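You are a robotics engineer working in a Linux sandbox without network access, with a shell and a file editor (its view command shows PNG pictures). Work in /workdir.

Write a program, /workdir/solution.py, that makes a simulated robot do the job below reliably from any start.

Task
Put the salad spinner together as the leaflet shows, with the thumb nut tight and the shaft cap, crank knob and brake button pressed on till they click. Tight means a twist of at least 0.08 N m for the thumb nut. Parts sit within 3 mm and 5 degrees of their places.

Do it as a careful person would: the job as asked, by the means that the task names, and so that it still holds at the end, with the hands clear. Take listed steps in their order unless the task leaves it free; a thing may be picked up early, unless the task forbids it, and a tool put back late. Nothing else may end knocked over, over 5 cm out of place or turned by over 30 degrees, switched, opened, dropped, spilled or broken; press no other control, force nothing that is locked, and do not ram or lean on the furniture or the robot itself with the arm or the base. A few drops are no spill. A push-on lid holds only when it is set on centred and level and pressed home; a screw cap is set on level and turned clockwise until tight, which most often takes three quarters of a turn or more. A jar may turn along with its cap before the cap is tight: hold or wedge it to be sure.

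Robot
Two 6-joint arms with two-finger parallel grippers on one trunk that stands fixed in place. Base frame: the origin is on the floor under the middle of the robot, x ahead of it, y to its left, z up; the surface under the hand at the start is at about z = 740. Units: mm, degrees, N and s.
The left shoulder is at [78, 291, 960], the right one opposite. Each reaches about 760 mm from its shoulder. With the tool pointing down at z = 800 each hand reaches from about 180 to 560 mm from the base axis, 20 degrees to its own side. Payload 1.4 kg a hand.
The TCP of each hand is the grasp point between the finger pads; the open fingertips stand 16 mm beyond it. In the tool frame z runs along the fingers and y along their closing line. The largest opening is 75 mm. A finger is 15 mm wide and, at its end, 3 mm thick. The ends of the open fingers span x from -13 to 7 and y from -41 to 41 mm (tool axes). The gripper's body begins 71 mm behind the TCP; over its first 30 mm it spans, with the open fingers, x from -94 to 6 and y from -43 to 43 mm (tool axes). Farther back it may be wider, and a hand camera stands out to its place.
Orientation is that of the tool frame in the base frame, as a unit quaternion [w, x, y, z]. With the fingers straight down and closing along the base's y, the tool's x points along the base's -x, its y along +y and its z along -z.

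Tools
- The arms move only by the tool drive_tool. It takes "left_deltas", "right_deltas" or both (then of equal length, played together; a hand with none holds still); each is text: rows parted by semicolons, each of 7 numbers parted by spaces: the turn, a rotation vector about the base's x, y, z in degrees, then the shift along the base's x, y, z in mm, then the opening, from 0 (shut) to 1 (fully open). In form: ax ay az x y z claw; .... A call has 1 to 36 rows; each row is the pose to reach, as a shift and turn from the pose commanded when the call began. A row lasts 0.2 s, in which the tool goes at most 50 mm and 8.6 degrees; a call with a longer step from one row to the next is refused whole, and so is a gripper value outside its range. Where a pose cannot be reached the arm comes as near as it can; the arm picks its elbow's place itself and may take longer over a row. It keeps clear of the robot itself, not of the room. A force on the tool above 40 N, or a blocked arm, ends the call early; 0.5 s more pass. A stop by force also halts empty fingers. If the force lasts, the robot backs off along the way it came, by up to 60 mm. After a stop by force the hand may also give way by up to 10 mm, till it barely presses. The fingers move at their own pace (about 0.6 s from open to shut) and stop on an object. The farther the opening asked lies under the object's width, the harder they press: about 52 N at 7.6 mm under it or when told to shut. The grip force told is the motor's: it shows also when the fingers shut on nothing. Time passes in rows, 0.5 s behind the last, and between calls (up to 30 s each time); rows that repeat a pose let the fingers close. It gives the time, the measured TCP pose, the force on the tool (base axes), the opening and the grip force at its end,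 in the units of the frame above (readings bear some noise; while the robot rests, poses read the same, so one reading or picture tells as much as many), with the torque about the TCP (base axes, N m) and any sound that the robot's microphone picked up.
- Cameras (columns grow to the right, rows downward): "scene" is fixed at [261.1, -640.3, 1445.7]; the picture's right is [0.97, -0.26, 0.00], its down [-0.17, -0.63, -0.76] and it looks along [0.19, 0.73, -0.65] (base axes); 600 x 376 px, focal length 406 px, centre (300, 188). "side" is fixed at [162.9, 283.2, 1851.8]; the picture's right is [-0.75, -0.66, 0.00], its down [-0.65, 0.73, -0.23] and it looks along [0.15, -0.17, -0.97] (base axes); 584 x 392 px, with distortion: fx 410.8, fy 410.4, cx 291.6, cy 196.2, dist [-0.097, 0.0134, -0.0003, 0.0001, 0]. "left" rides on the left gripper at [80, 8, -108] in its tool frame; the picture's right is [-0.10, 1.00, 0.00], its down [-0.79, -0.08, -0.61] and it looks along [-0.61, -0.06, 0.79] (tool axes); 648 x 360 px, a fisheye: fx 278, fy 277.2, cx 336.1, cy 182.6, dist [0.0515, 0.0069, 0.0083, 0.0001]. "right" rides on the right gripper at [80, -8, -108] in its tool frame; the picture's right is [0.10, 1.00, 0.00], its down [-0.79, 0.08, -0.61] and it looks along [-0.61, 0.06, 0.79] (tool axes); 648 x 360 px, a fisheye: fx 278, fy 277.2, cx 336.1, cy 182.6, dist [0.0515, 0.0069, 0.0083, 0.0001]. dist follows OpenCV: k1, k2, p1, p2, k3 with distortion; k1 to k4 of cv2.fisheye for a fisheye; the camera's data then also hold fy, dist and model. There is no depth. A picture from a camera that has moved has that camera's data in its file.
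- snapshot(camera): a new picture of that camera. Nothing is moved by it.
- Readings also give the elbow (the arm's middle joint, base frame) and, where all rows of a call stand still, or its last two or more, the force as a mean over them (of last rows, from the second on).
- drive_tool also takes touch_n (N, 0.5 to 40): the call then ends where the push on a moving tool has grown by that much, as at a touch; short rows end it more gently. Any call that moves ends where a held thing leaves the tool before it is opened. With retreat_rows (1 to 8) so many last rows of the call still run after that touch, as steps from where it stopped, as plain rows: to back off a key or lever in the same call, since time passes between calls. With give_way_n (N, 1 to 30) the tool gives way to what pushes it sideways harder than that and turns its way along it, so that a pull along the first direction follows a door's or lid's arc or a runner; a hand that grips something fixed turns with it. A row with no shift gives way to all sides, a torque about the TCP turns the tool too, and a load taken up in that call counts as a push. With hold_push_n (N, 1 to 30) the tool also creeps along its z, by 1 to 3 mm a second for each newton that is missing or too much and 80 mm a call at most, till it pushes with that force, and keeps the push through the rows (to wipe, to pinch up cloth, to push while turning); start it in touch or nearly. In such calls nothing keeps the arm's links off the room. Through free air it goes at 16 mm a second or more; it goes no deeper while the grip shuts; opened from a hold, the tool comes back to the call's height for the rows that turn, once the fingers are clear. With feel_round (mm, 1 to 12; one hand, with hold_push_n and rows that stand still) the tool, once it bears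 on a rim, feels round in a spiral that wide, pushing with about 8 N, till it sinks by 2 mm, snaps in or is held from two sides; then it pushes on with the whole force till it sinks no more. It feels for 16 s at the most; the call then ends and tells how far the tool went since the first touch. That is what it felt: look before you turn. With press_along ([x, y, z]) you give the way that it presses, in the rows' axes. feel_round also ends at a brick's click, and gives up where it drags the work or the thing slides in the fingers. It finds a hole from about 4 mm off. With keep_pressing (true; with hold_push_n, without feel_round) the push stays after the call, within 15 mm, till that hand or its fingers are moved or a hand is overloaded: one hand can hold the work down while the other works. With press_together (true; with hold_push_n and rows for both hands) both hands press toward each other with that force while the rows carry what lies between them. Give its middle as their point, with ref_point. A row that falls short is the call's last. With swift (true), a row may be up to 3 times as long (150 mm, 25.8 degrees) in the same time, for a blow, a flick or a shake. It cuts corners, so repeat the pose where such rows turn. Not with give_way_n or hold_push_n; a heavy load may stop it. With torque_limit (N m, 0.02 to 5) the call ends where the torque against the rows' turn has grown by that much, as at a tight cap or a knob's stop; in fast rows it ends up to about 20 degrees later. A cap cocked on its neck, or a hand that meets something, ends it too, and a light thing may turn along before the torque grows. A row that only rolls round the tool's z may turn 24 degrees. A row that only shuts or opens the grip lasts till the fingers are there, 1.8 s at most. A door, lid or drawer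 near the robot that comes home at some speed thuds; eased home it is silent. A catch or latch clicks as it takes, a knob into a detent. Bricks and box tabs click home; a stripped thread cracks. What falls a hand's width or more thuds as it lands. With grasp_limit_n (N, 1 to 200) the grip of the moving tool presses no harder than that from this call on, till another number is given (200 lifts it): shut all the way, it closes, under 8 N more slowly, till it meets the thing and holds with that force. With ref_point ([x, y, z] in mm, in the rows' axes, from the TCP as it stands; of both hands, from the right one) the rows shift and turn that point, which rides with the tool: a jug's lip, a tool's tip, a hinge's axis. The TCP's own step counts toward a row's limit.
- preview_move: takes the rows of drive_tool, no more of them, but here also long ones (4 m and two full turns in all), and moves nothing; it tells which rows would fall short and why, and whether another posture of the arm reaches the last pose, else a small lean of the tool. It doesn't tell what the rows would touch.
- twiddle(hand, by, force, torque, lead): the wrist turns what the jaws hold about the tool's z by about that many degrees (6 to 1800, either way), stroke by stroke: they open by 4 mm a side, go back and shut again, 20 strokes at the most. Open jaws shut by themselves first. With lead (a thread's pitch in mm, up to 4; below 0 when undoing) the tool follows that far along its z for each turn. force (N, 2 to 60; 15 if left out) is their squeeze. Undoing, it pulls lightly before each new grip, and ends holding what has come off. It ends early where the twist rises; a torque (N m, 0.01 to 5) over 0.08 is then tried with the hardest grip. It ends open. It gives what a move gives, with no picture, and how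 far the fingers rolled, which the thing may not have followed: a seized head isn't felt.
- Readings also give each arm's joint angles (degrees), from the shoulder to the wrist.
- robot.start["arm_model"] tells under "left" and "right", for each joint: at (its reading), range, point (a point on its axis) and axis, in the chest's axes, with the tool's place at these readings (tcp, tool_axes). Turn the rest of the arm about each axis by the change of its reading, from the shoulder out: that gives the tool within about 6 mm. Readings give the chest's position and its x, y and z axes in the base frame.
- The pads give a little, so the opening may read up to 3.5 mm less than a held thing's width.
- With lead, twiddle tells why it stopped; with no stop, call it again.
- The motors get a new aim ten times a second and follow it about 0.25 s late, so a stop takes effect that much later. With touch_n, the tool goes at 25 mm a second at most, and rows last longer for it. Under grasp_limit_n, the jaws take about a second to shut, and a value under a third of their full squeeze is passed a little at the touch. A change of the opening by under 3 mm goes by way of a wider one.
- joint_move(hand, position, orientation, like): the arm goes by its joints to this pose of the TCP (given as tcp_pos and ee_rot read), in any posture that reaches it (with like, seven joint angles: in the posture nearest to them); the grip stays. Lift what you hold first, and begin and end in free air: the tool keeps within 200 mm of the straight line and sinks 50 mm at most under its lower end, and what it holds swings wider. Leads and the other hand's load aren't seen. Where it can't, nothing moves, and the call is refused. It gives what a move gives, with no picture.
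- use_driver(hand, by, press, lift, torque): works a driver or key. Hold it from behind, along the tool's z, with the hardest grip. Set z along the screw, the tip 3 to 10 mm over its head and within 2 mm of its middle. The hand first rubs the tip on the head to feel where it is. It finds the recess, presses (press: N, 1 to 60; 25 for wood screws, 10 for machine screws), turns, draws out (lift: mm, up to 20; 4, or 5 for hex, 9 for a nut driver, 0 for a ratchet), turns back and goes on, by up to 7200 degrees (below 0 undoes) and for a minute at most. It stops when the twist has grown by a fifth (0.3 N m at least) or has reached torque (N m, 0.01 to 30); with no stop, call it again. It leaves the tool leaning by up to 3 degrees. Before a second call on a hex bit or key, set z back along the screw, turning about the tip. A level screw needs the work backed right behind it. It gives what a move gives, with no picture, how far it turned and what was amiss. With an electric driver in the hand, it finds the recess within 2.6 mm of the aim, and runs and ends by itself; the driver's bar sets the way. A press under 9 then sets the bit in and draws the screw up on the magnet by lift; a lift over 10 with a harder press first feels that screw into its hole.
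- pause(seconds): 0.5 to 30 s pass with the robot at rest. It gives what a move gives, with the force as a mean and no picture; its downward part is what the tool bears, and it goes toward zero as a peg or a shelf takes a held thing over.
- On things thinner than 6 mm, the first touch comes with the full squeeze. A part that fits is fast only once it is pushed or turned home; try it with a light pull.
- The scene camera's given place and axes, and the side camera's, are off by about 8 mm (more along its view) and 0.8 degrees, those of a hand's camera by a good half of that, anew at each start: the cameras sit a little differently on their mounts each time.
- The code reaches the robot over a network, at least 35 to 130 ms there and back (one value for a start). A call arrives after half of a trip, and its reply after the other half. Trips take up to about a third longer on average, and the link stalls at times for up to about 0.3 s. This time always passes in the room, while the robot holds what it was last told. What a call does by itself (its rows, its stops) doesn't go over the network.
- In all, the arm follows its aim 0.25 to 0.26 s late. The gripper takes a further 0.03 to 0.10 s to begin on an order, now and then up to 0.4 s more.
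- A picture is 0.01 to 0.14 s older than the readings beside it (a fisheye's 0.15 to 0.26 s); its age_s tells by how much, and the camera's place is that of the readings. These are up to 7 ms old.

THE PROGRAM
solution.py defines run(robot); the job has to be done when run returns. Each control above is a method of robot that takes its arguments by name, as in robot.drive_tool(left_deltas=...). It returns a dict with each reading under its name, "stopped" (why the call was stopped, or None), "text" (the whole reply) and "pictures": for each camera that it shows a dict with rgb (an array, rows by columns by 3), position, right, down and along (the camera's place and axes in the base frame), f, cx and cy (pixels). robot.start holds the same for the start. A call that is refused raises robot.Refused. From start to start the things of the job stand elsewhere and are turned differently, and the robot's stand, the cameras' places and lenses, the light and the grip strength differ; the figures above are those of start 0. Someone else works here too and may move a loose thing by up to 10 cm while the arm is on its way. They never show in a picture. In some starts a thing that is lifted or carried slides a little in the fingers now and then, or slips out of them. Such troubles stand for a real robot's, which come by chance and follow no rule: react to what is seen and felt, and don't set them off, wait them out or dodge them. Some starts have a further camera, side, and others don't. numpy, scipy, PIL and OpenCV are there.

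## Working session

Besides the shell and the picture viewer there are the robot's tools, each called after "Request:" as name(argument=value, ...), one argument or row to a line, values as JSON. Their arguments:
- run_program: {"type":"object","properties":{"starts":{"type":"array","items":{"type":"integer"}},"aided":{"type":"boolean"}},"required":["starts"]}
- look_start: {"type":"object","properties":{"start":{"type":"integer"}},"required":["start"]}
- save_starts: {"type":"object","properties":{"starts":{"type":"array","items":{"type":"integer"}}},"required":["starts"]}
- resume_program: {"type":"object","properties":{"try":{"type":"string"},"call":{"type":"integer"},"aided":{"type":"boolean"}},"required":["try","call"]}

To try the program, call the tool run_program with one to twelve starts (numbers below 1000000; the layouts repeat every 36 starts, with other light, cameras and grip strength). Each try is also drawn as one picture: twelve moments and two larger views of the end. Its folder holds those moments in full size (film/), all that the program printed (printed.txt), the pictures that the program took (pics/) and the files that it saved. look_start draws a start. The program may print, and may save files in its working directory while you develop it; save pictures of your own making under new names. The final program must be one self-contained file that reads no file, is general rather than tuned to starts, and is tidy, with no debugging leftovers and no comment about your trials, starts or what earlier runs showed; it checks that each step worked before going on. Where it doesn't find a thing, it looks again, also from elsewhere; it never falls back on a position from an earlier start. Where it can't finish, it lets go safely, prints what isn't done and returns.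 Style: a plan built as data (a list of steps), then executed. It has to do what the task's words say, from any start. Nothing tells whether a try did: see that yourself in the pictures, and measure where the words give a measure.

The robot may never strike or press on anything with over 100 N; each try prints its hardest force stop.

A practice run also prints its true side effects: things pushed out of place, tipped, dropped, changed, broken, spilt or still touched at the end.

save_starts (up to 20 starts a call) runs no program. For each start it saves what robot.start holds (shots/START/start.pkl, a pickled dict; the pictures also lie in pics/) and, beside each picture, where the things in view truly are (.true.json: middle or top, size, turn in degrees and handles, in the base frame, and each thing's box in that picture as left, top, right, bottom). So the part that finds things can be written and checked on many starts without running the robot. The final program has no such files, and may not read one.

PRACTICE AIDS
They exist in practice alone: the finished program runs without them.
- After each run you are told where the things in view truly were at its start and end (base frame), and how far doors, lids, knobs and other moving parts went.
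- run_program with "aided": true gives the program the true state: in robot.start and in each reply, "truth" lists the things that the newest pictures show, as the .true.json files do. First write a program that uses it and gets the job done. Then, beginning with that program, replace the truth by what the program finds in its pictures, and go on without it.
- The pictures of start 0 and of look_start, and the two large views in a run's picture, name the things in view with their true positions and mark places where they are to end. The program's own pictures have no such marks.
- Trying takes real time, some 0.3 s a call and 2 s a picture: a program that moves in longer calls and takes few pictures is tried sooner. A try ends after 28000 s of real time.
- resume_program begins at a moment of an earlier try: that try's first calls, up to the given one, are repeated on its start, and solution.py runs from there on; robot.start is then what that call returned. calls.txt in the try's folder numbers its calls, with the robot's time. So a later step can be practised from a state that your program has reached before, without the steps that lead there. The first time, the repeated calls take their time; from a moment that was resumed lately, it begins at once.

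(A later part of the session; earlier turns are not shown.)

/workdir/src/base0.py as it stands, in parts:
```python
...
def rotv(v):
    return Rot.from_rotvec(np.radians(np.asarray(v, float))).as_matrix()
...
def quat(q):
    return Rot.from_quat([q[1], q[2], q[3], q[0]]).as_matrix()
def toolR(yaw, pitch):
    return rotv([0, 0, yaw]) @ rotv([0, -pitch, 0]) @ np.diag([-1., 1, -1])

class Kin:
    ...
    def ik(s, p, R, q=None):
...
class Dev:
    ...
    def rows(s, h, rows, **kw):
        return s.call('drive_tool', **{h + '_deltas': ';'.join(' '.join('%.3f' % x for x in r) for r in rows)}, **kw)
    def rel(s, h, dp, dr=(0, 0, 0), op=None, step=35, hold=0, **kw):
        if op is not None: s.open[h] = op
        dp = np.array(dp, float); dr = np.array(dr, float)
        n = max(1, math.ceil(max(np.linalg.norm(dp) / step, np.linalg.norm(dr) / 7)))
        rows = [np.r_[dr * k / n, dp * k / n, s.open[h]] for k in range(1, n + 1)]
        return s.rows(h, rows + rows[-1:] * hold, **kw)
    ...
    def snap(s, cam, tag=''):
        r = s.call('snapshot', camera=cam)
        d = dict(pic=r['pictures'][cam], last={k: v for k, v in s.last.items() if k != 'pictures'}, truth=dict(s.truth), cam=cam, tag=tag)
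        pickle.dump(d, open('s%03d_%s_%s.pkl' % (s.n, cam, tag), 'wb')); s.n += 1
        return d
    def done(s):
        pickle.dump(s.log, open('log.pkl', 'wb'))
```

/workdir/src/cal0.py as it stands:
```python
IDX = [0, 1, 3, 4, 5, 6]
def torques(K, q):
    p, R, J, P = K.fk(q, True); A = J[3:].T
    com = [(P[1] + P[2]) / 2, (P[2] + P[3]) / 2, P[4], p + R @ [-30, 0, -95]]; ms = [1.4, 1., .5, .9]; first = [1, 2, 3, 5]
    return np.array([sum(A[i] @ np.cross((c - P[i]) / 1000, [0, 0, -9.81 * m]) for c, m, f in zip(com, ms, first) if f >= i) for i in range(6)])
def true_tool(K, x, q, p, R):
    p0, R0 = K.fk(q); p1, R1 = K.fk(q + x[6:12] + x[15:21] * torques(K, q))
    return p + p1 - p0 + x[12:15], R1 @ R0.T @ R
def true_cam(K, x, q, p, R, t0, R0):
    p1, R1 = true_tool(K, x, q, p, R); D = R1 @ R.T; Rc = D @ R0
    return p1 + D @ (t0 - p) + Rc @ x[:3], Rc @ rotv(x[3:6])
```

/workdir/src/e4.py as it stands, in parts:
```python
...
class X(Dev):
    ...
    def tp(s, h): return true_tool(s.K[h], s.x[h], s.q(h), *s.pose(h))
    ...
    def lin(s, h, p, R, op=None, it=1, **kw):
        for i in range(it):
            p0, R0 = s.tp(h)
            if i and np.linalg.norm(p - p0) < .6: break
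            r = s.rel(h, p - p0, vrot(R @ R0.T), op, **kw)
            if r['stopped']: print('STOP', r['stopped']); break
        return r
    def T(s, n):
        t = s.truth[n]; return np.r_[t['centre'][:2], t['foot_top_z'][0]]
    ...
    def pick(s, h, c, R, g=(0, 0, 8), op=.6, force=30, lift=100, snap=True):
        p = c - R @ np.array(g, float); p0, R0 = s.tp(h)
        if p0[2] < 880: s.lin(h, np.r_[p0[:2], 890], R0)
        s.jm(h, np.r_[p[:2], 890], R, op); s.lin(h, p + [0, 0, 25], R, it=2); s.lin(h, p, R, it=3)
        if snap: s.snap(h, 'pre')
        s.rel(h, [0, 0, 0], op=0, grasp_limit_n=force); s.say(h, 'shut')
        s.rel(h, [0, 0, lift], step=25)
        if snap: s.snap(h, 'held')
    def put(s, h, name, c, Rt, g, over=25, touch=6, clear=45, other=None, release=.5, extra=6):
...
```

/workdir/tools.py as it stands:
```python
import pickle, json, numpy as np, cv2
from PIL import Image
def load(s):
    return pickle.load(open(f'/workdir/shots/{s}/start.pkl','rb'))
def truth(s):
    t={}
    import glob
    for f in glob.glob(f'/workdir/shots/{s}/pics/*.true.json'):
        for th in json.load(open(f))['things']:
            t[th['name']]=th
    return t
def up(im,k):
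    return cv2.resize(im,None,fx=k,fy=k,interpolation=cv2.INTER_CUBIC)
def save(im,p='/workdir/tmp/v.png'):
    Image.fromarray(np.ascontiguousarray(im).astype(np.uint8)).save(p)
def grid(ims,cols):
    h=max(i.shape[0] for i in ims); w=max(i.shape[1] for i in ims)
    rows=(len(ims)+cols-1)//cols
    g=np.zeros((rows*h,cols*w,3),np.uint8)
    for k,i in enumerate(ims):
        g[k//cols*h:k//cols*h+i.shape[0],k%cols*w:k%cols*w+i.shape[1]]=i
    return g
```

View /workdir/tmp/v.png

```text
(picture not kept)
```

```bash
cd /workdir
tail -1 runs/011_start0/calls.txt; cat > src/e10.py <<'E'
def run(robot):
    D = X(robot); L, R = 'left', 'right'
    D.snap('side'); n = 'thumb nut'
    S = np.r_[D.T('crank wheel')[:2], 752]
    g = (0, 0, 10)
    D.pick(L, D.T(n) + [0, 0, 10], toolR(-62, 22), g, force=20, lift=150, snap=False); D.say(L, 'lifted', n)
    D.put(L, n, S + [0, 0, 121 + 10], toolR(25, 22), g, over=16, release=0, touch=4, extra=0)
    def say(t):
        p, _ = D.tp(L); r = D.last; T = D.truth
        print(t, len(D.log), p.round(1), r['left_contact_force'], r['left_torque'][2], r['stopped'], r.get('heard'), r['left_width'], T[n]['centre'], T[n]['yaw'], T[n]['tilt'], T['crank wheel']['yaw'], T['spinner lid']['yaw'])
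    for k in range(8):
        ref = list(D.tp(L)[1] @ g)
        D.rows(L, [[0, 0, -8 * i, 0, 0, 0, 0] for i in range(1, 11)], hold_push_n=3, press_along=[0, 0, -1], ref_point=ref, torque_limit=.12); say('turn')
        D.rel(L, [0, 0, 0], op=.45)
        c = D.tp(L)[0] + D.tp(L)[1] @ g; Rt = toolR(25, 22)
        D.rows(L, [[0, 0, 8 * i, 0, 0, 0, .45] for i in range(1, 11)], ref_point=list(D.tp(L)[1] @ g))
        D.lin(L, np.r_[S[:2], D.truth[n]['centre'][2] + 2] - Rt @ g, Rt, it=2); say('back')
        D.rel(L, [0, 0, 0], op=0)
    D.snap(L)
    D.done()
E
cat src/base0.py src/cal0.py src/e4.py src/e10.py > solution.py
```

```text
183 204.0 s snapshot
```

Request:
resume_program(
  try="runs/011_start0",
  call=183,
  aided=true,
)

```text
start 0: the program ran to its end; ended at 317 s after 69 calls; force stops 0; side effects: sp wheel is still touched; picture: runs/012_start0/film.png
truly, at the start (base frame, mm): spinner basket middle [507.0, 367.0, 790.0], turned -90.0 degrees; drive disc middle [327.0, 518.0, 773.0], turned -177.0 degrees; spinner lid middle [482.0, -200.0, 773.0], turned -83.0 degrees; small gear middle [296.0, 314.0, 758.0], turned 37.0 degrees; crank wheel middle [285.0, 71.0, 764.0], turned 42.0 degrees; shaft cap middle [381.0, -3.0, 760.0], turned 55.0 degrees; thumb nut middle [287.0, -163.0, 760.0], turned 10.0 degrees; crank knob middle [477.0, -69.0, 768.0], turned 129.0 degrees; brake button middle [526.0, -7.0, 759.0], turned -41.0 degrees; spinner bowl middle [492.0, 162.0, 799.0], turned -90.0 degrees; spinner board middle [447.0, 162.0, 759.0], turned -90.0 degrees
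truly, at the end (base frame, mm): spinner basket middle [493.0, 161.0, 798.0], turned 149.0 degrees; spinner lid middle [492.0, 162.0, 860.0], turned -15.0 degrees; small gear middle [492.0, 161.0, 856.0], turned 44.0 degrees; crank wheel middle [537.0, 150.0, 863.0], turned 146.0 degrees; shaft cap middle [492.0, 161.0, 871.0], turned 51.0 degrees; thumb nut middle [519.0, 92.0, 858.0], turned -11.0 degrees; crank knob middle [477.0, -69.0, 768.0], turned 129.0 degrees; brake button middle [526.0, -7.0, 759.0], turned -41.0 degrees; spinner bowl middle [493.0, 162.0, 799.0], turned -91.0 degrees; spinner board middle [447.0, 162.0, 759.0], turned -90.0 degrees; spinner leaflet middle [785.0, 289.0, 873.0], turned -77.0 degrees
shut call 8 [ 285.6 -159.5  772. ] F [2.1, -3.6, 0.0] T [0.04, 0.0, -0.01] w 23.2 20.2 []
lifted call 9 [ 284.4 -158.1  913.6] F [-1.2, 3.7, -1.6] T [0.0, -0.02, 0.0] w 23.2 20.3 [] ('nut', [287.0, -161.0, 902.0], 9.0, 1)
over call 18 [531.6 146.  906.5] F [5.4, -2.2, 0.1] T [-0.06, 0.03, 0.01] w 23.2 20.2 [] ('nut', [535.0, 148.0, 897.0], 96.0, 1)
down call 19 [530.9 148.3 904.8] F [-0.1, 1.0, -0.3] T [-0.01, 0.0, 0.04] w 23.2 19.6 ["stopped in row 2 (left hand): the force on the tool changed by as much as was asked; the commanded pose now lies on the row's line, as far along as the tool got"] ('nut', [534.0, 148.0, 896.0], 96.0, 1)
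turn 21 [535.3 150.8 897.7] [3.6, -0.4, 4.4] 0.09 None None 23.2 [536.0, 146.0, 890.0] 16.0 4 63.0 -15.0
back 25 [534.3 148.6 876.2] [-3.4, 0.5, 5.5] 0.01 None None 34.1 [520.0, 92.0, 858.0] -10.0 180 74.0 -14.0
turn 27 [537.4 151.5 877.1] [0.7, -0.2, 3.7] 0.08 None None 16.7 [520.0, 90.0, 858.0] -11.0 180 -6.0 -15.0
back 31 [539.9 145.8 875.7] [6.4, -0.7, 5.5] -0.05 None None 33.6 [520.0, 92.0, 858.0] -10.0 180 10.0 -14.0
turn 33 [535.3 144.8 876.3] [1.0, -0.9, 5.5] 0.06 None None 16.5 [519.0, 91.0, 858.0] -11.0 180 -67.0 -15.0
back 37 [522.3 149.  874.7] [-3.2, 2.2, 13.6] -0.02 None None 33.2 [521.0, 90.0, 858.0] -11.0 180 -60.0 -15.0
turn 39 [524.7 149.3 878.9] [1.1, -0.1, 0.7] 0.0 stopped in row 3 (left hand): the torque grew by the amount asked; the commanded pose is now the measured one None 16.8 [521.0, 93.0, 858.0] -10.0 180 -66.0 -14.0
back 43 [532.7 151.5 876.5] [4.2, -1.4, 6.1] 0.07 None None 33.8 [520.0, 92.0, 858.0] -10.0 180 -68.0 -14.0
turn 45 [534.  149.1 876. ] [-4.3, 1.2, 4.2] 0.03 None None 17.2 [519.0, 92.0, 858.0] -10.0 180 -144.0 -15.0
back 49 [524.6 150.2 874.8] [-6.7, 2.6, 12.7] -0.05 None None 34.0 [522.0, 91.0, 858.0] -10.0 180 -112.0 -15.0
turn 51 [534.  155.9 877.1] [-5.3, 3.2, 4.3] 0.06 None None 16.9 [523.0, 92.0, 858.0] -10.0 180 174.0 -15.0
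back 55 [542.  145.  876.3] [5.3, -1.8, 4.8] -0.03 None None 33.7 [520.0, 92.0, 858.0] -10.0 180 -179.0 -15.0
turn 57 [536.3 144.5 876.4] [0.3, 0.3, 4.9] 0.05 None None 15.9 [519.0, 92.0, 858.0] -11.0 180 103.0 -16.0
back 61 [529.9 148.4 875.2] [2.0, 0.3, 10.7] -0.07 None None 33.6 [519.0, 92.0, 858.0] -11.0 180 149.0 -16.0
turn 63 [532.8 150.  876.3] [-3.4, 1.6, 3.6] 0.07 None None 16.7 [519.0, 92.0, 858.0] -11.0 180 72.0 -16.0
back 67 [530.7 148.7 875. ] [-3.5, 2.2, 8.5] -0.03 None None 34.2 [519.0, 91.0, 858.0] -11.0 180 146.0 -16.0
```

```bash
cd /workdir
cat > tmp/small.py <<'E'
import sys; sys.path.insert(0,'tmp')
from fing import *
np.set_printoptions(precision=2,suppress=True,linewidth=200)
G=pickle.load(open('runs/012_start0/log.pkl','rb')); h='left'; K_=K[h]; prev=None; pc=None
for i,(n,kw,r) in enumerate(G[:19]):
    if 'left_deltas' not in kw: continue
    rows=kw['left_deltas'].split(';'); row=np.array(rows[-1].split(),float); p=np.array(r[h+'_tcp_pos']); R=quat(r[h+'_ee_rot']); q=np.array(r[h+'_joint angles'])[IDX]
    if prev is not None:
        pc=pc+row[3:6]; Rc=rotv(row[:3])@Rc; qc=K_.ik(pc,Rc,q)[0]; qm=K_.ik(p,R,q)[0]
        print(i,len(rows),'dt %.2f'%(r['time']-prev[3]),'cmd',row[3:6],'got',p-prev[0],'| dqc',qc-prev[4],'lag',qm-qc)
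    else: pc,Rc=p,R; qc=K_.ik(pc,Rc,q)[0]
    prev=p,R,q,r['time'],qc
E
python3 tmp/small.py
```

```text
2 3 dt 1.30 cmd [ -0.32  -0.68 -91.59] got [ -0.6  -0.9 -88.1] | dqc [ -0.01   4.7   13.14 -18.5   -0.29  -0.15] lag [ 0.1  -0.49  0.12  0.13  0.2   0.03]
3 1 dt 0.80 cmd [ 0.46 -0.21 -3.23] got [ 0.2  0.6 -4.4] | dqc [-0.09  0.56 -0.31 -0.04 -0.18 -0.03] lag [ 0.16 -0.5   0.4  -0.04  0.43  0.03]
4 1 dt 0.80 cmd [  0.26  -0.83 -23.9 ] got [  1.2  -2.  -23.8] | dqc [-0.06  2.47  1.26 -3.82 -0.23  0.01] lag [ 0.   -0.33  0.11 -0.07  0.06  0.04]
5 1 dt 0.80 cmd [-0.83  1.06  0.05] got [-1.3 -0.4  0.2] | dqc [ 0.15 -0.19  0.3   0.03  0.36 -0.05] lag [ 0.11 -0.17 -0.21 -0.01 -0.05 -0.24]
6 1 dt 0.80 cmd [ 0.42  1.46 -0.17] got [1.3 1.2 0.4] | dqc [-0.09 -0.16  0.31 -0.05  0.14  0.3 ] lag [-0.05 -0.02 -0.66  0.38 -0.3  -0.18]
7 1 dt 1.90 cmd [0. 0. 0.] got [-0.5  0.5  0.1] | dqc [ 0.   -0.01  0.01 -0.01  0.    0.  ] lag [ 0.09 -0.22 -0.29  0.17  0.07 -0.13]
8 6 dt 1.80 cmd [  0.   0. 150.] got [ -1.5   2.  141.3] | dqc [ -0.    -8.04 -20.6   28.63  -0.    -0.  ] lag [ 0.11  0.29  0.63 -0.48 -0.04 -0.13]
9 1 dt 0.80 cmd [ 0.    0.   23.68] got [ 0.8 -0.5 30.5] | dqc [ 0.    0.84 -6.87  6.03  0.    0.  ] lag [ 0.02 -0.61  0.87 -0.74 -0.18 -0.3 ]
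10 17 dt 4.10 cmd [254.93 313.57  -7.93] got [254.2 311.3  -8.2] | dqc [-45.2   -2.42   5.18   3.41  13.85  39.8 ] lag [ 0.19 -0.02 -0.23  0.25 -0.42 -0.14]
11 1 dt 0.80 cmd [1.19 2.26 0.22] got [ 1.1  2.5 -4.6] | dqc [-0.05 -0.42  0.79 -0.77  0.71 -0.04] lag [ 0.2   0.28  0.28 -0.18 -0.29 -0.03]
12 1 dt 0.80 cmd [ 0.1  -0.22  4.77] got [0.2 0.3 6.7] | dqc [-0.02 -0.25 -0.59  0.49 -0.14 -0.07] lag [ 0.19 -0.17  0.69 -0.49 -0.14 -0.06]
13 1 dt 0.90 cmd [ -0.09  -0.5  -30.78] got [ -1.3   1.3 -34.3] | dqc [ 0.01 -0.08  7.06 -6.65 -0.13  0.03] lag [ 0.11 -0.07  1.25 -0.74  0.04 -0.1 ]
14 1 dt 0.80 cmd [ 1.34 -1.83  3.3 ] got [ 2.4 -2.1  6.7] | dqc [ 0.08  0.06 -0.78  0.33 -0.19  0.04] lag [ 0.16  0.    0.39 -0.14  0.23 -0.06]
15 1 dt 0.80 cmd [-1.07  0.24 -3.21] got [-1.1 -0.6 -2.4] | dqc [-0.05 -0.1   0.86 -0.58 -0.2  -0.03] lag [ 0.15  0.01  0.2  -0.02 -0.09 -0.13]
16 1 dt 1.00 cmd [ 0.03  0.82 -0.82] got [-1.  -0.6 -2.6] | dqc [ 0.02 -0.01  0.21 -0.15  0.32  0.03] lag [ 0.3  -0.21  0.98 -0.64 -0.21 -0.14]
18 6 dt 1.20 cmd [  0.   0. -16.] got [-0.7  2.3 -1.8] | dqc [ 0.    0.18  3.32 -3.5   0.    0.  ] lag [ 0.06 -0.51 -1.79  2.64 -0.3  -0.23]
```

```bash
cd /workdir && ls -la . src tmp runs | head -120
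```

```text
.:
total 52
drwxr-xr-x  8 agent agent 4096 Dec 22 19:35 .
drwxr-xr-x 22 root  root  4096 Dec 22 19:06 ..
drwxr-xr-x  2 agent agent 4096 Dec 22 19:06 pics
drwxr-xr-x 14 agent agent 4096 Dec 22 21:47 runs
drwxr-xr-x 38 agent agent 4096 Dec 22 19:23 shots
-rw-r--r--  1 agent agent 9162 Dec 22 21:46 solution.py
drwxr-xr-x  2 agent agent 4096 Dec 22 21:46 src
drwxr-xr-x  3 agent agent 4096 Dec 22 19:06 start0
drwxr-xr-x  2 agent agent 4096 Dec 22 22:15 tmp
-rw-r--r--  1 agent agent  806 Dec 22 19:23 tools.py

runs:
total 56
drwxr-xr-x 14 agent agent 4096 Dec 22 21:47 .
drwxr-xr-x  8 agent agent 4096 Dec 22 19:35 ..
drwxr-xr-x  3 agent agent 4096 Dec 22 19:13 002_start1
drwxr-xr-x  4 agent agent 4096 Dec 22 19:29 004_start0
drwxr-xr-x  4 agent agent 4096 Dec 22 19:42 005_start0
drwxr-xr-x  4 agent agent 4096 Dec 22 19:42 005_start1
drwxr-xr-x  4 agent agent 4096 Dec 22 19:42 005_start18
drwxr-xr-x  4 agent agent 4096 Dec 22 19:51 006_start0
drwxr-xr-x  4 agent agent 4096 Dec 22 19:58 007_start0
drwxr-xr-x  4 agent agent 4096 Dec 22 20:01 008_start0
drwxr-xr-x  4 agent agent 4096 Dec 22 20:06 009_start0
drwxr-xr-x  4 agent agent 4096 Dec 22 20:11 010_start0
drwxr-xr-x  4 agent agent 4096 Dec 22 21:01 011_start0
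drwxr-xr-x  4 agent agent 4096 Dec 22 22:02 012_start0

src:
total 60
drwxr-xr-x 2 agent agent 4096 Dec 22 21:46 .
drwxr-xr-x 8 agent agent 4096 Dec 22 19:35 ..
-rw-r--r-- 1 agent agent 3624 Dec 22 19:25 base0.py
-rw-r--r-- 1 agent agent  675 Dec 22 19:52 cal0.py
-rw-r--r-- 1 agent agent 1717 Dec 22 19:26 e1.py
-rw-r--r-- 1 agent agent 1214 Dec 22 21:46 e10.py
-rw-r--r-- 1 agent agent 2000 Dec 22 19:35 e2.py
-rw-r--r-- 1 agent agent 1429 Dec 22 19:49 e3.py
-rw-r--r-- 1 agent agent 3649 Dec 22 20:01 e4.py
-rw-r--r-- 1 agent agent 1002 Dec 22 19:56 e5.py
-rw-r--r-- 1 agent agent 1273 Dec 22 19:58 e6.py
-rw-r--r-- 1 agent agent  766 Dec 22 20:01 e7.py
-rw-r--r-- 1 agent agent  892 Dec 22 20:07 e8.py
-rw-r--r-- 1 agent agent 1702 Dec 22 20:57 e9.py
-rw-r--r-- 1 agent agent 2051 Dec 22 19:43 vis0.py

tmp:
total 3504
drwxr-xr-x 2 agent agent    4096 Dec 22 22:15 .
drwxr-xr-x 8 agent agent    4096 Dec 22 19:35 ..
-rw-r--r-- 1 agent agent    1357 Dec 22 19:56 cal.pkl
-rw-r--r-- 1 agent agent    1090 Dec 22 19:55 calfit.py
-rw-r--r-- 1 agent agent    2101 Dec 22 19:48 err.py
-rw-r--r-- 1 agent agent    2004 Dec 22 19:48 err2.py
-rw-r--r-- 1 agent agent    1786 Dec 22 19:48 err3.py
-rw-r--r-- 1 agent agent    1269 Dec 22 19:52 fing.py
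-rw-r--r-- 1 agent agent    1115 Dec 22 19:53 fing2.py
-rw-r--r-- 1 agent agent    3540 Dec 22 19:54 fing3.py
-rw-r--r-- 1 agent agent    1049 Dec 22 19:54 fric.py
-rw-r--r-- 1 agent agent    1051 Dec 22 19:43 ov.py
-rw-r--r-- 1 agent agent    6235 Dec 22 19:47 pnp.py
-rw-r--r-- 1 agent agent  792901 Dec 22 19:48 poses.pkl
-rw-r--r-- 1 agent agent    1648 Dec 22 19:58 prof.py
-rw-r--r-- 1 agent agent     598 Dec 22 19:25 reach.py
-rw-r--r-- 1 agent agent     695 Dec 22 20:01 show.py
-rw-r--r-- 1 agent agent     754 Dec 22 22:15 small.py
-rw-r--r-- 1 agent agent 1396282 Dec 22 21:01 v.png
-rw-r--r-- 1 agent agent 1319166 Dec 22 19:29 v2.png
```

```bash
cd /workdir && cat src/base0.py src/vis0.py src/cal0.py src/e4.py tools.py
```

```text
import math, pickle, sys, os, time
import numpy as np
import cv2
from scipy.spatial.transform import Rotation as Rot

def rotv(v):
    return Rot.from_rotvec(np.radians(np.asarray(v, float))).as_matrix()
def vrot(R):
    return np.degrees(Rot.from_matrix(R).as_rotvec())
def quat(q):
    return Rot.from_quat([q[1], q[2], q[3], q[0]]).as_matrix()
def toolR(yaw, pitch):
    return rotv([0, 0, yaw]) @ rotv([0, -pitch, 0]) @ np.diag([-1., 1, -1])

class Kin:
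    def __init__(s, m, chest):
        k = [0, 1, 3, 4, 5, 6]
        s.q0 = np.array(m['at'])[k]; s.rng = np.array(m['range'])[k]
        s.pt = np.array(m['point'])[k] + chest
        s.ax = np.array(m['axis'])[k]; s.ax /= np.linalg.norm(s.ax, axis=1)[:, None]
        s.p0 = np.array(m['tcp']) + chest
        u, _, vt = np.linalg.svd(np.array(m['tool_axes']).T); s.R0 = u @ vt
    def fk(s, q, jac=False):
        R = np.eye(3); t = np.zeros(3); A = []; P = []
        for i in range(6):
            A.append(R @ s.ax[i]); P.append(R @ s.pt[i] + t)
            Ri = cv2.Rodrigues(s.ax[i] * math.radians(q[i] - s.q0[i]))[0]
            t = t + R @ (s.pt[i] - Ri @ s.pt[i]); R = R @ Ri
        p = R @ s.p0 + t; R = R @ s.R0
        if not jac: return p, R
        A = np.array(A); P = np.array(P)
        return p, R, np.vstack([np.cross(A, p - P).T * math.pi / 180, A.T]), P
    def ik(s, p, R, q=None):
        if q is None:
            q = np.array([0, 20, 80, 70, 90, 0.]); d = p - s.pt[0]
            q[0] = math.degrees(math.atan2(d[1], d[0])) * s.ax[0][2]
        q = np.array(q, float)
        for it in range(60):
            p1, R1, J, _ = s.fk(q, True)
            e = np.r_[p - p1, 3 * vrot(R @ R1.T)]; J[3:] *= 3
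            if np.linalg.norm(e) < .05: break
            dq = np.linalg.solve(J.T @ J + .05 * np.eye(6), J.T @ e)
            dq *= min(1, 20 / np.abs(dq).max())
            q = np.clip(q + dq, s.rng[:, 0], s.rng[:, 1])
        return q, np.linalg.norm(e)

class Dev:
    def __init__(s, robot):
        s.r = robot; s.last = robot.start; s.n = 0; s.open = {'left': 1., 'right': 1.}; s.log = []
        s.truth = {t['name']: t for t in robot.start.get('truth', [])}
    def pose(s, h):
        return np.array(s.last[h + '_tcp_pos']), quat(s.last[h + '_ee_rot'])
    def call(s, name, **kw):
        r = getattr(s.r, name)(**kw)
        if 'left_tcp_pos' in r: s.last = r
        for t in r.get('truth', []): s.truth[t['name']] = t
        s.log.append((name, kw, {k: v for k, v in r.items() if k != 'pictures'}))
        return r
    def rows(s, h, rows, **kw):
        return s.call('drive_tool', **{h + '_deltas': ';'.join(' '.join('%.3f' % x for x in r) for r in rows)}, **kw)
    def rel(s, h, dp, dr=(0, 0, 0), op=None, step=35, hold=0, **kw):
        if op is not None: s.open[h] = op
        dp = np.array(dp, float); dr = np.array(dr, float)
        n = max(1, math.ceil(max(np.linalg.norm(dp) / step, np.linalg.norm(dr) / 7)))
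        rows = [np.r_[dr * k / n, dp * k / n, s.open[h]] for k in range(1, n + 1)]
        return s.rows(h, rows + rows[-1:] * hold, **kw)
    def goto(s, h, p, R, op=None, it=1, **kw):
        for i in range(it):
            p0, R0 = s.pose(h)
            r = s.rel(h, p - p0, vrot(R @ R0.T), op, **kw)
        return r
    def snap(s, cam, tag=''):
        r = s.call('snapshot', camera=cam)
        d = dict(pic=r['pictures'][cam], last={k: v for k, v in s.last.items() if k != 'pictures'}, truth=dict(s.truth), cam=cam, tag=tag)
        pickle.dump(d, open('s%03d_%s_%s.pkl' % (s.n, cam, tag), 'wb')); s.n += 1
        return d
    def done(s):
        pickle.dump(s.log, open('log.pkl', 'wb'))
import numpy as np, cv2, math
from base0 import *
class View:
    def __init__(s, pic):
        s.rgb = pic['rgb']; s.img = s.rgb.astype(np.float32)
        R = np.array([pic['right'], pic['down'], pic['along']], float).T
        u, _, vt = np.linalg.svd(R); s.R = u @ vt; s.t = np.array(pic['position'], float)
        s.f = np.array([pic['f'], pic.get('fy', pic['f'])]); s.c = np.array([pic['cx'], pic['cy']]); s.k = np.array(pic['dist'])
    def pc(s, Q):
        r = np.hypot(Q[..., 0], Q[..., 1]) + 1e-9; th = np.arctan2(r, Q[..., 2]); t2 = th * th; k = s.k
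        return Q[..., :2] * (th * (1 + t2 * (k[0] + t2 * (k[1] + t2 * (k[2] + t2 * k[3])))) / r)[..., None] * s.f + s.c
    def project(s, P):
        return s.pc((np.asarray(P, float) - s.t) @ s.R)
    def rayc(s, uv):
        d = (np.asarray(uv, float) - s.c) / s.f; r = np.hypot(d[..., 0], d[..., 1]) + 1e-9; th = r.copy(); k = s.k
        for _ in range(8):
            t2 = th * th; th = th - (th * (1 + t2 * (k[0] + t2 * (k[1] + t2 * (k[2] + t2 * k[3])))) - r) / (1 + t2 * (3 * k[0] + t2 * (5 * k[1] + t2 * (7 * k[2] + 9 * t2 * k[3]))))
        return np.concatenate([d * (np.sin(th) / r)[..., None], np.cos(th)[..., None]], -1)
    def ray(s, uv): return s.rayc(uv) @ s.R.T
    def onplane(s, uv, z):
        d = s.ray(uv); return s.t + d * ((z - s.t[2]) / d[..., 2])[..., None]
def circle(c, r, n=60):
    a = np.arange(n) * 2 * np.pi / n
    return np.array(c, float) + r * np.c_[np.cos(a), np.sin(a), 0 * a], np.c_[-np.sin(a), np.cos(a), 0 * a]
def line(a, b, n):
    a = np.array(a, float); b = np.array(b, float)
    return a + (b - a) * ((np.arange(n) + .5) / n)[:, None], np.tile((b - a) / np.linalg.norm(b - a), (n, 1))
def sample(img, uv):
    uv = uv.astype(np.float32)
    return cv2.remap(img, uv[..., 0], uv[..., 1], cv2.INTER_LINEAR, borderMode=cv2.BORDER_REPLICATE)
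def draw(im, uv, col, k=1):
    for u, v in uv:
        if abs(u) < 5000 and abs(v) < 5000: cv2.circle(im, (int(((u + .5) * k - .5) * 16), int(((v + .5) * k - .5) * 16)), 16, col, -1, cv2.LINE_AA, 4)
IDX = [0, 1, 3, 4, 5, 6]
def torques(K, q):
    p, R, J, P = K.fk(q, True); A = J[3:].T
    com = [(P[1] + P[2]) / 2, (P[2] + P[3]) / 2, P[4], p + R @ [-30, 0, -95]]; ms = [1.4, 1., .5, .9]; first = [1, 2, 3, 5]
    return np.array([sum(A[i] @ np.cross((c - P[i]) / 1000, [0, 0, -9.81 * m]) for c, m, f in zip(com, ms, first) if f >= i) for i in range(6)])
def true_tool(K, x, q, p, R):
    p0, R0 = K.fk(q); p1, R1 = K.fk(q + x[6:12] + x[15:21] * torques(K, q))
    return p + p1 - p0 + x[12:15], R1 @ R0.T @ R
def true_cam(K, x, q, p, R, t0, R0):
    p1, R1 = true_tool(K, x, q, p, R); D = R1 @ R.T; Rc = D @ R0
    return p1 + D @ (t0 - p) + Rc @ x[:3], Rc @ rotv(x[3:6])
CAL = pickle.load(open('/workdir/tmp/cal.pkl', 'rb'))
class X(Dev):
    def __init__(s, robot, start=0):
        super().__init__(robot)
        st = pickle.load(open('/workdir/shots/%d/start.pkl' % start, 'rb'))
        s.K = {h: Kin(st['arm_model'][h], np.array(st['chest position'])) for h in ('left', 'right')}
        s.x = {h: CAL[start, h] for h in s.K}
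        s.open = {h: (robot.start[h + '_width'] / 75 if robot.start[h + '_grip_force'] < 3 else 0) for h in s.K}
    def q(s, h): return np.array(s.last[h + '_joint angles'])[IDX]
    def tp(s, h): return true_tool(s.K[h], s.x[h], s.q(h), *s.pose(h))
    def reading(s, h, p, R):
        K = s.K[h]; pr, Rr = np.array(p, float), R; q = None
        for i in range(3):
            q, e = K.ik(pr, Rr, q); p1, R1 = true_tool(K, s.x[h], q, pr, Rr); pr = pr + p - p1; Rr = R @ R1.T @ Rr
        if e > .5 or q[2] < 25: print('reach!', h, np.round(p), e, q.round())
        return pr, Rr, q
    def jm(s, h, p, R, op=None, it=0):
        if op is not None: s.open[h] = min(op, 1)
        K = s.K[h]; q0 = s.q(h); q1 = s.reading(h, p, R)[2]; p0, R0 = K.fk(q0)
        for n in range(2, 37):
            P = [K.fk(q0 + (q1 - q0) * (1 - math.cos(math.pi * k / n)) / 2) for k in range(n + 1)]
            if all(np.linalg.norm(a[0] - b[0]) < 46 and np.linalg.norm(vrot(a[1] @ b[1].T)) < 8.2 for a, b in zip(P, P[1:])): break
        r = s.rows(h, [np.r_[vrot(b @ R0.T), a - p0, s.open[h]] for a, b in P[1:]])
        if r['stopped']: print('STOP', r['stopped'])
        if it: s.lin(h, p, R, it=it)
    def lin(s, h, p, R, op=None, it=1, **kw):
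        for i in range(it):
            p0, R0 = s.tp(h)
            if i and np.linalg.norm(p - p0) < .6: break
            r = s.rel(h, p - p0, vrot(R @ R0.T), op, **kw)
            if r['stopped']: print('STOP', r['stopped']); break
        return r
    def T(s, n):
        t = s.truth[n]; return np.r_[t['centre'][:2], t['foot_top_z'][0]]
    def say(s, h, tag, *names):
        r = s.last; p, R = s.tp(h)
        extra = [l for l in r['text'].split('\n') if not l.startswith(('time', 'left_', 'right_', 'chest', 'left joints', 'right joints'))]
        print(tag, 'call', len(s.log), p.round(1), 'F', r[h + '_contact_force'], 'T', r[h + '_torque'], 'w', r[h + '_width'], r[h + '_grip_force'], extra,
              *[(n.split()[-1], s.truth[n]['centre'], s.truth[n]['yaw'], s.truth[n]['tilt']) for n in names])
    def pick(s, h, c, R, g=(0, 0, 8), op=.6, force=30, lift=100, snap=True):
        p = c - R @ np.array(g, float); p0, R0 = s.tp(h)
        if p0[2] < 880: s.lin(h, np.r_[p0[:2], 890], R0)
        s.jm(h, np.r_[p[:2], 890], R, op); s.lin(h, p + [0, 0, 25], R, it=2); s.lin(h, p, R, it=3)
        if snap: s.snap(h, 'pre')
        s.rel(h, [0, 0, 0], op=0, grasp_limit_n=force); s.say(h, 'shut')
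        s.rel(h, [0, 0, lift], step=25)
        if snap: s.snap(h, 'held')
    def put(s, h, name, c, Rt, g, over=25, touch=6, clear=45, other=None, release=.5, extra=6):
        p = c - Rt @ np.array(g, float); p0, R0 = s.tp(h)
        s.lin(h, np.r_[p0[:2], max(p0[2], p[2] + clear)], R0)
        s.jm(h, np.r_[p[:2], p[2] + clear], Rt, it=2)
        s.lin(h, p + [0, 0, over], Rt, it=4); s.snap(h, 'over'); s.say(h, 'over', name)
        if other: s.snap(other, 'other')
        s.rel(h, [0, 0, -over - extra], step=3, touch_n=touch); s.say(h, 'down', name)
        s.snap(h, 'down')
        if release:
            s.rel(h, [0, 0, 0], op=release); s.say(h, 'open', name)
            s.rel(h, [0, 0, 50]); s.snap(h, 'after'); s.say(h, 'after', name)
def ev(a): return np.array([math.cos(math.radians(a)), math.sin(math.radians(a)), 0])
import pickle, json, numpy as np, cv2
from PIL import Image
def load(s):
    return pickle.load(open(f'/workdir/shots/{s}/start.pkl','rb'))
def truth(s):
    t={}
    import glob
    for f in glob.glob(f'/workdir/shots/{s}/pics/*.true.json'):
        for th in json.load(open(f))['things']:
            t[th['name']]=th
    return t
def up(im,k):
    return cv2.resize(im,None,fx=k,fy=k,interpolation=cv2.INTER_CUBIC)
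def save(im,p='/workdir/tmp/v.png'):
    Image.fromarray(np.ascontiguousarray(im).astype(np.uint8)).save(p)
def grid(ims,cols):
    h=max(i.shape[0] for i in ims); w=max(i.shape[1] for i in ims)
    rows=(len(ims)+cols-1)//cols
    g=np.zeros((rows*h,cols*w,3),np.uint8)
    for k,i in enumerate(ims):
        g[k//cols*h:k//cols*h+i.shape[0],k%cols*w:k%cols*w+i.shape[1]]=i
    return g
```

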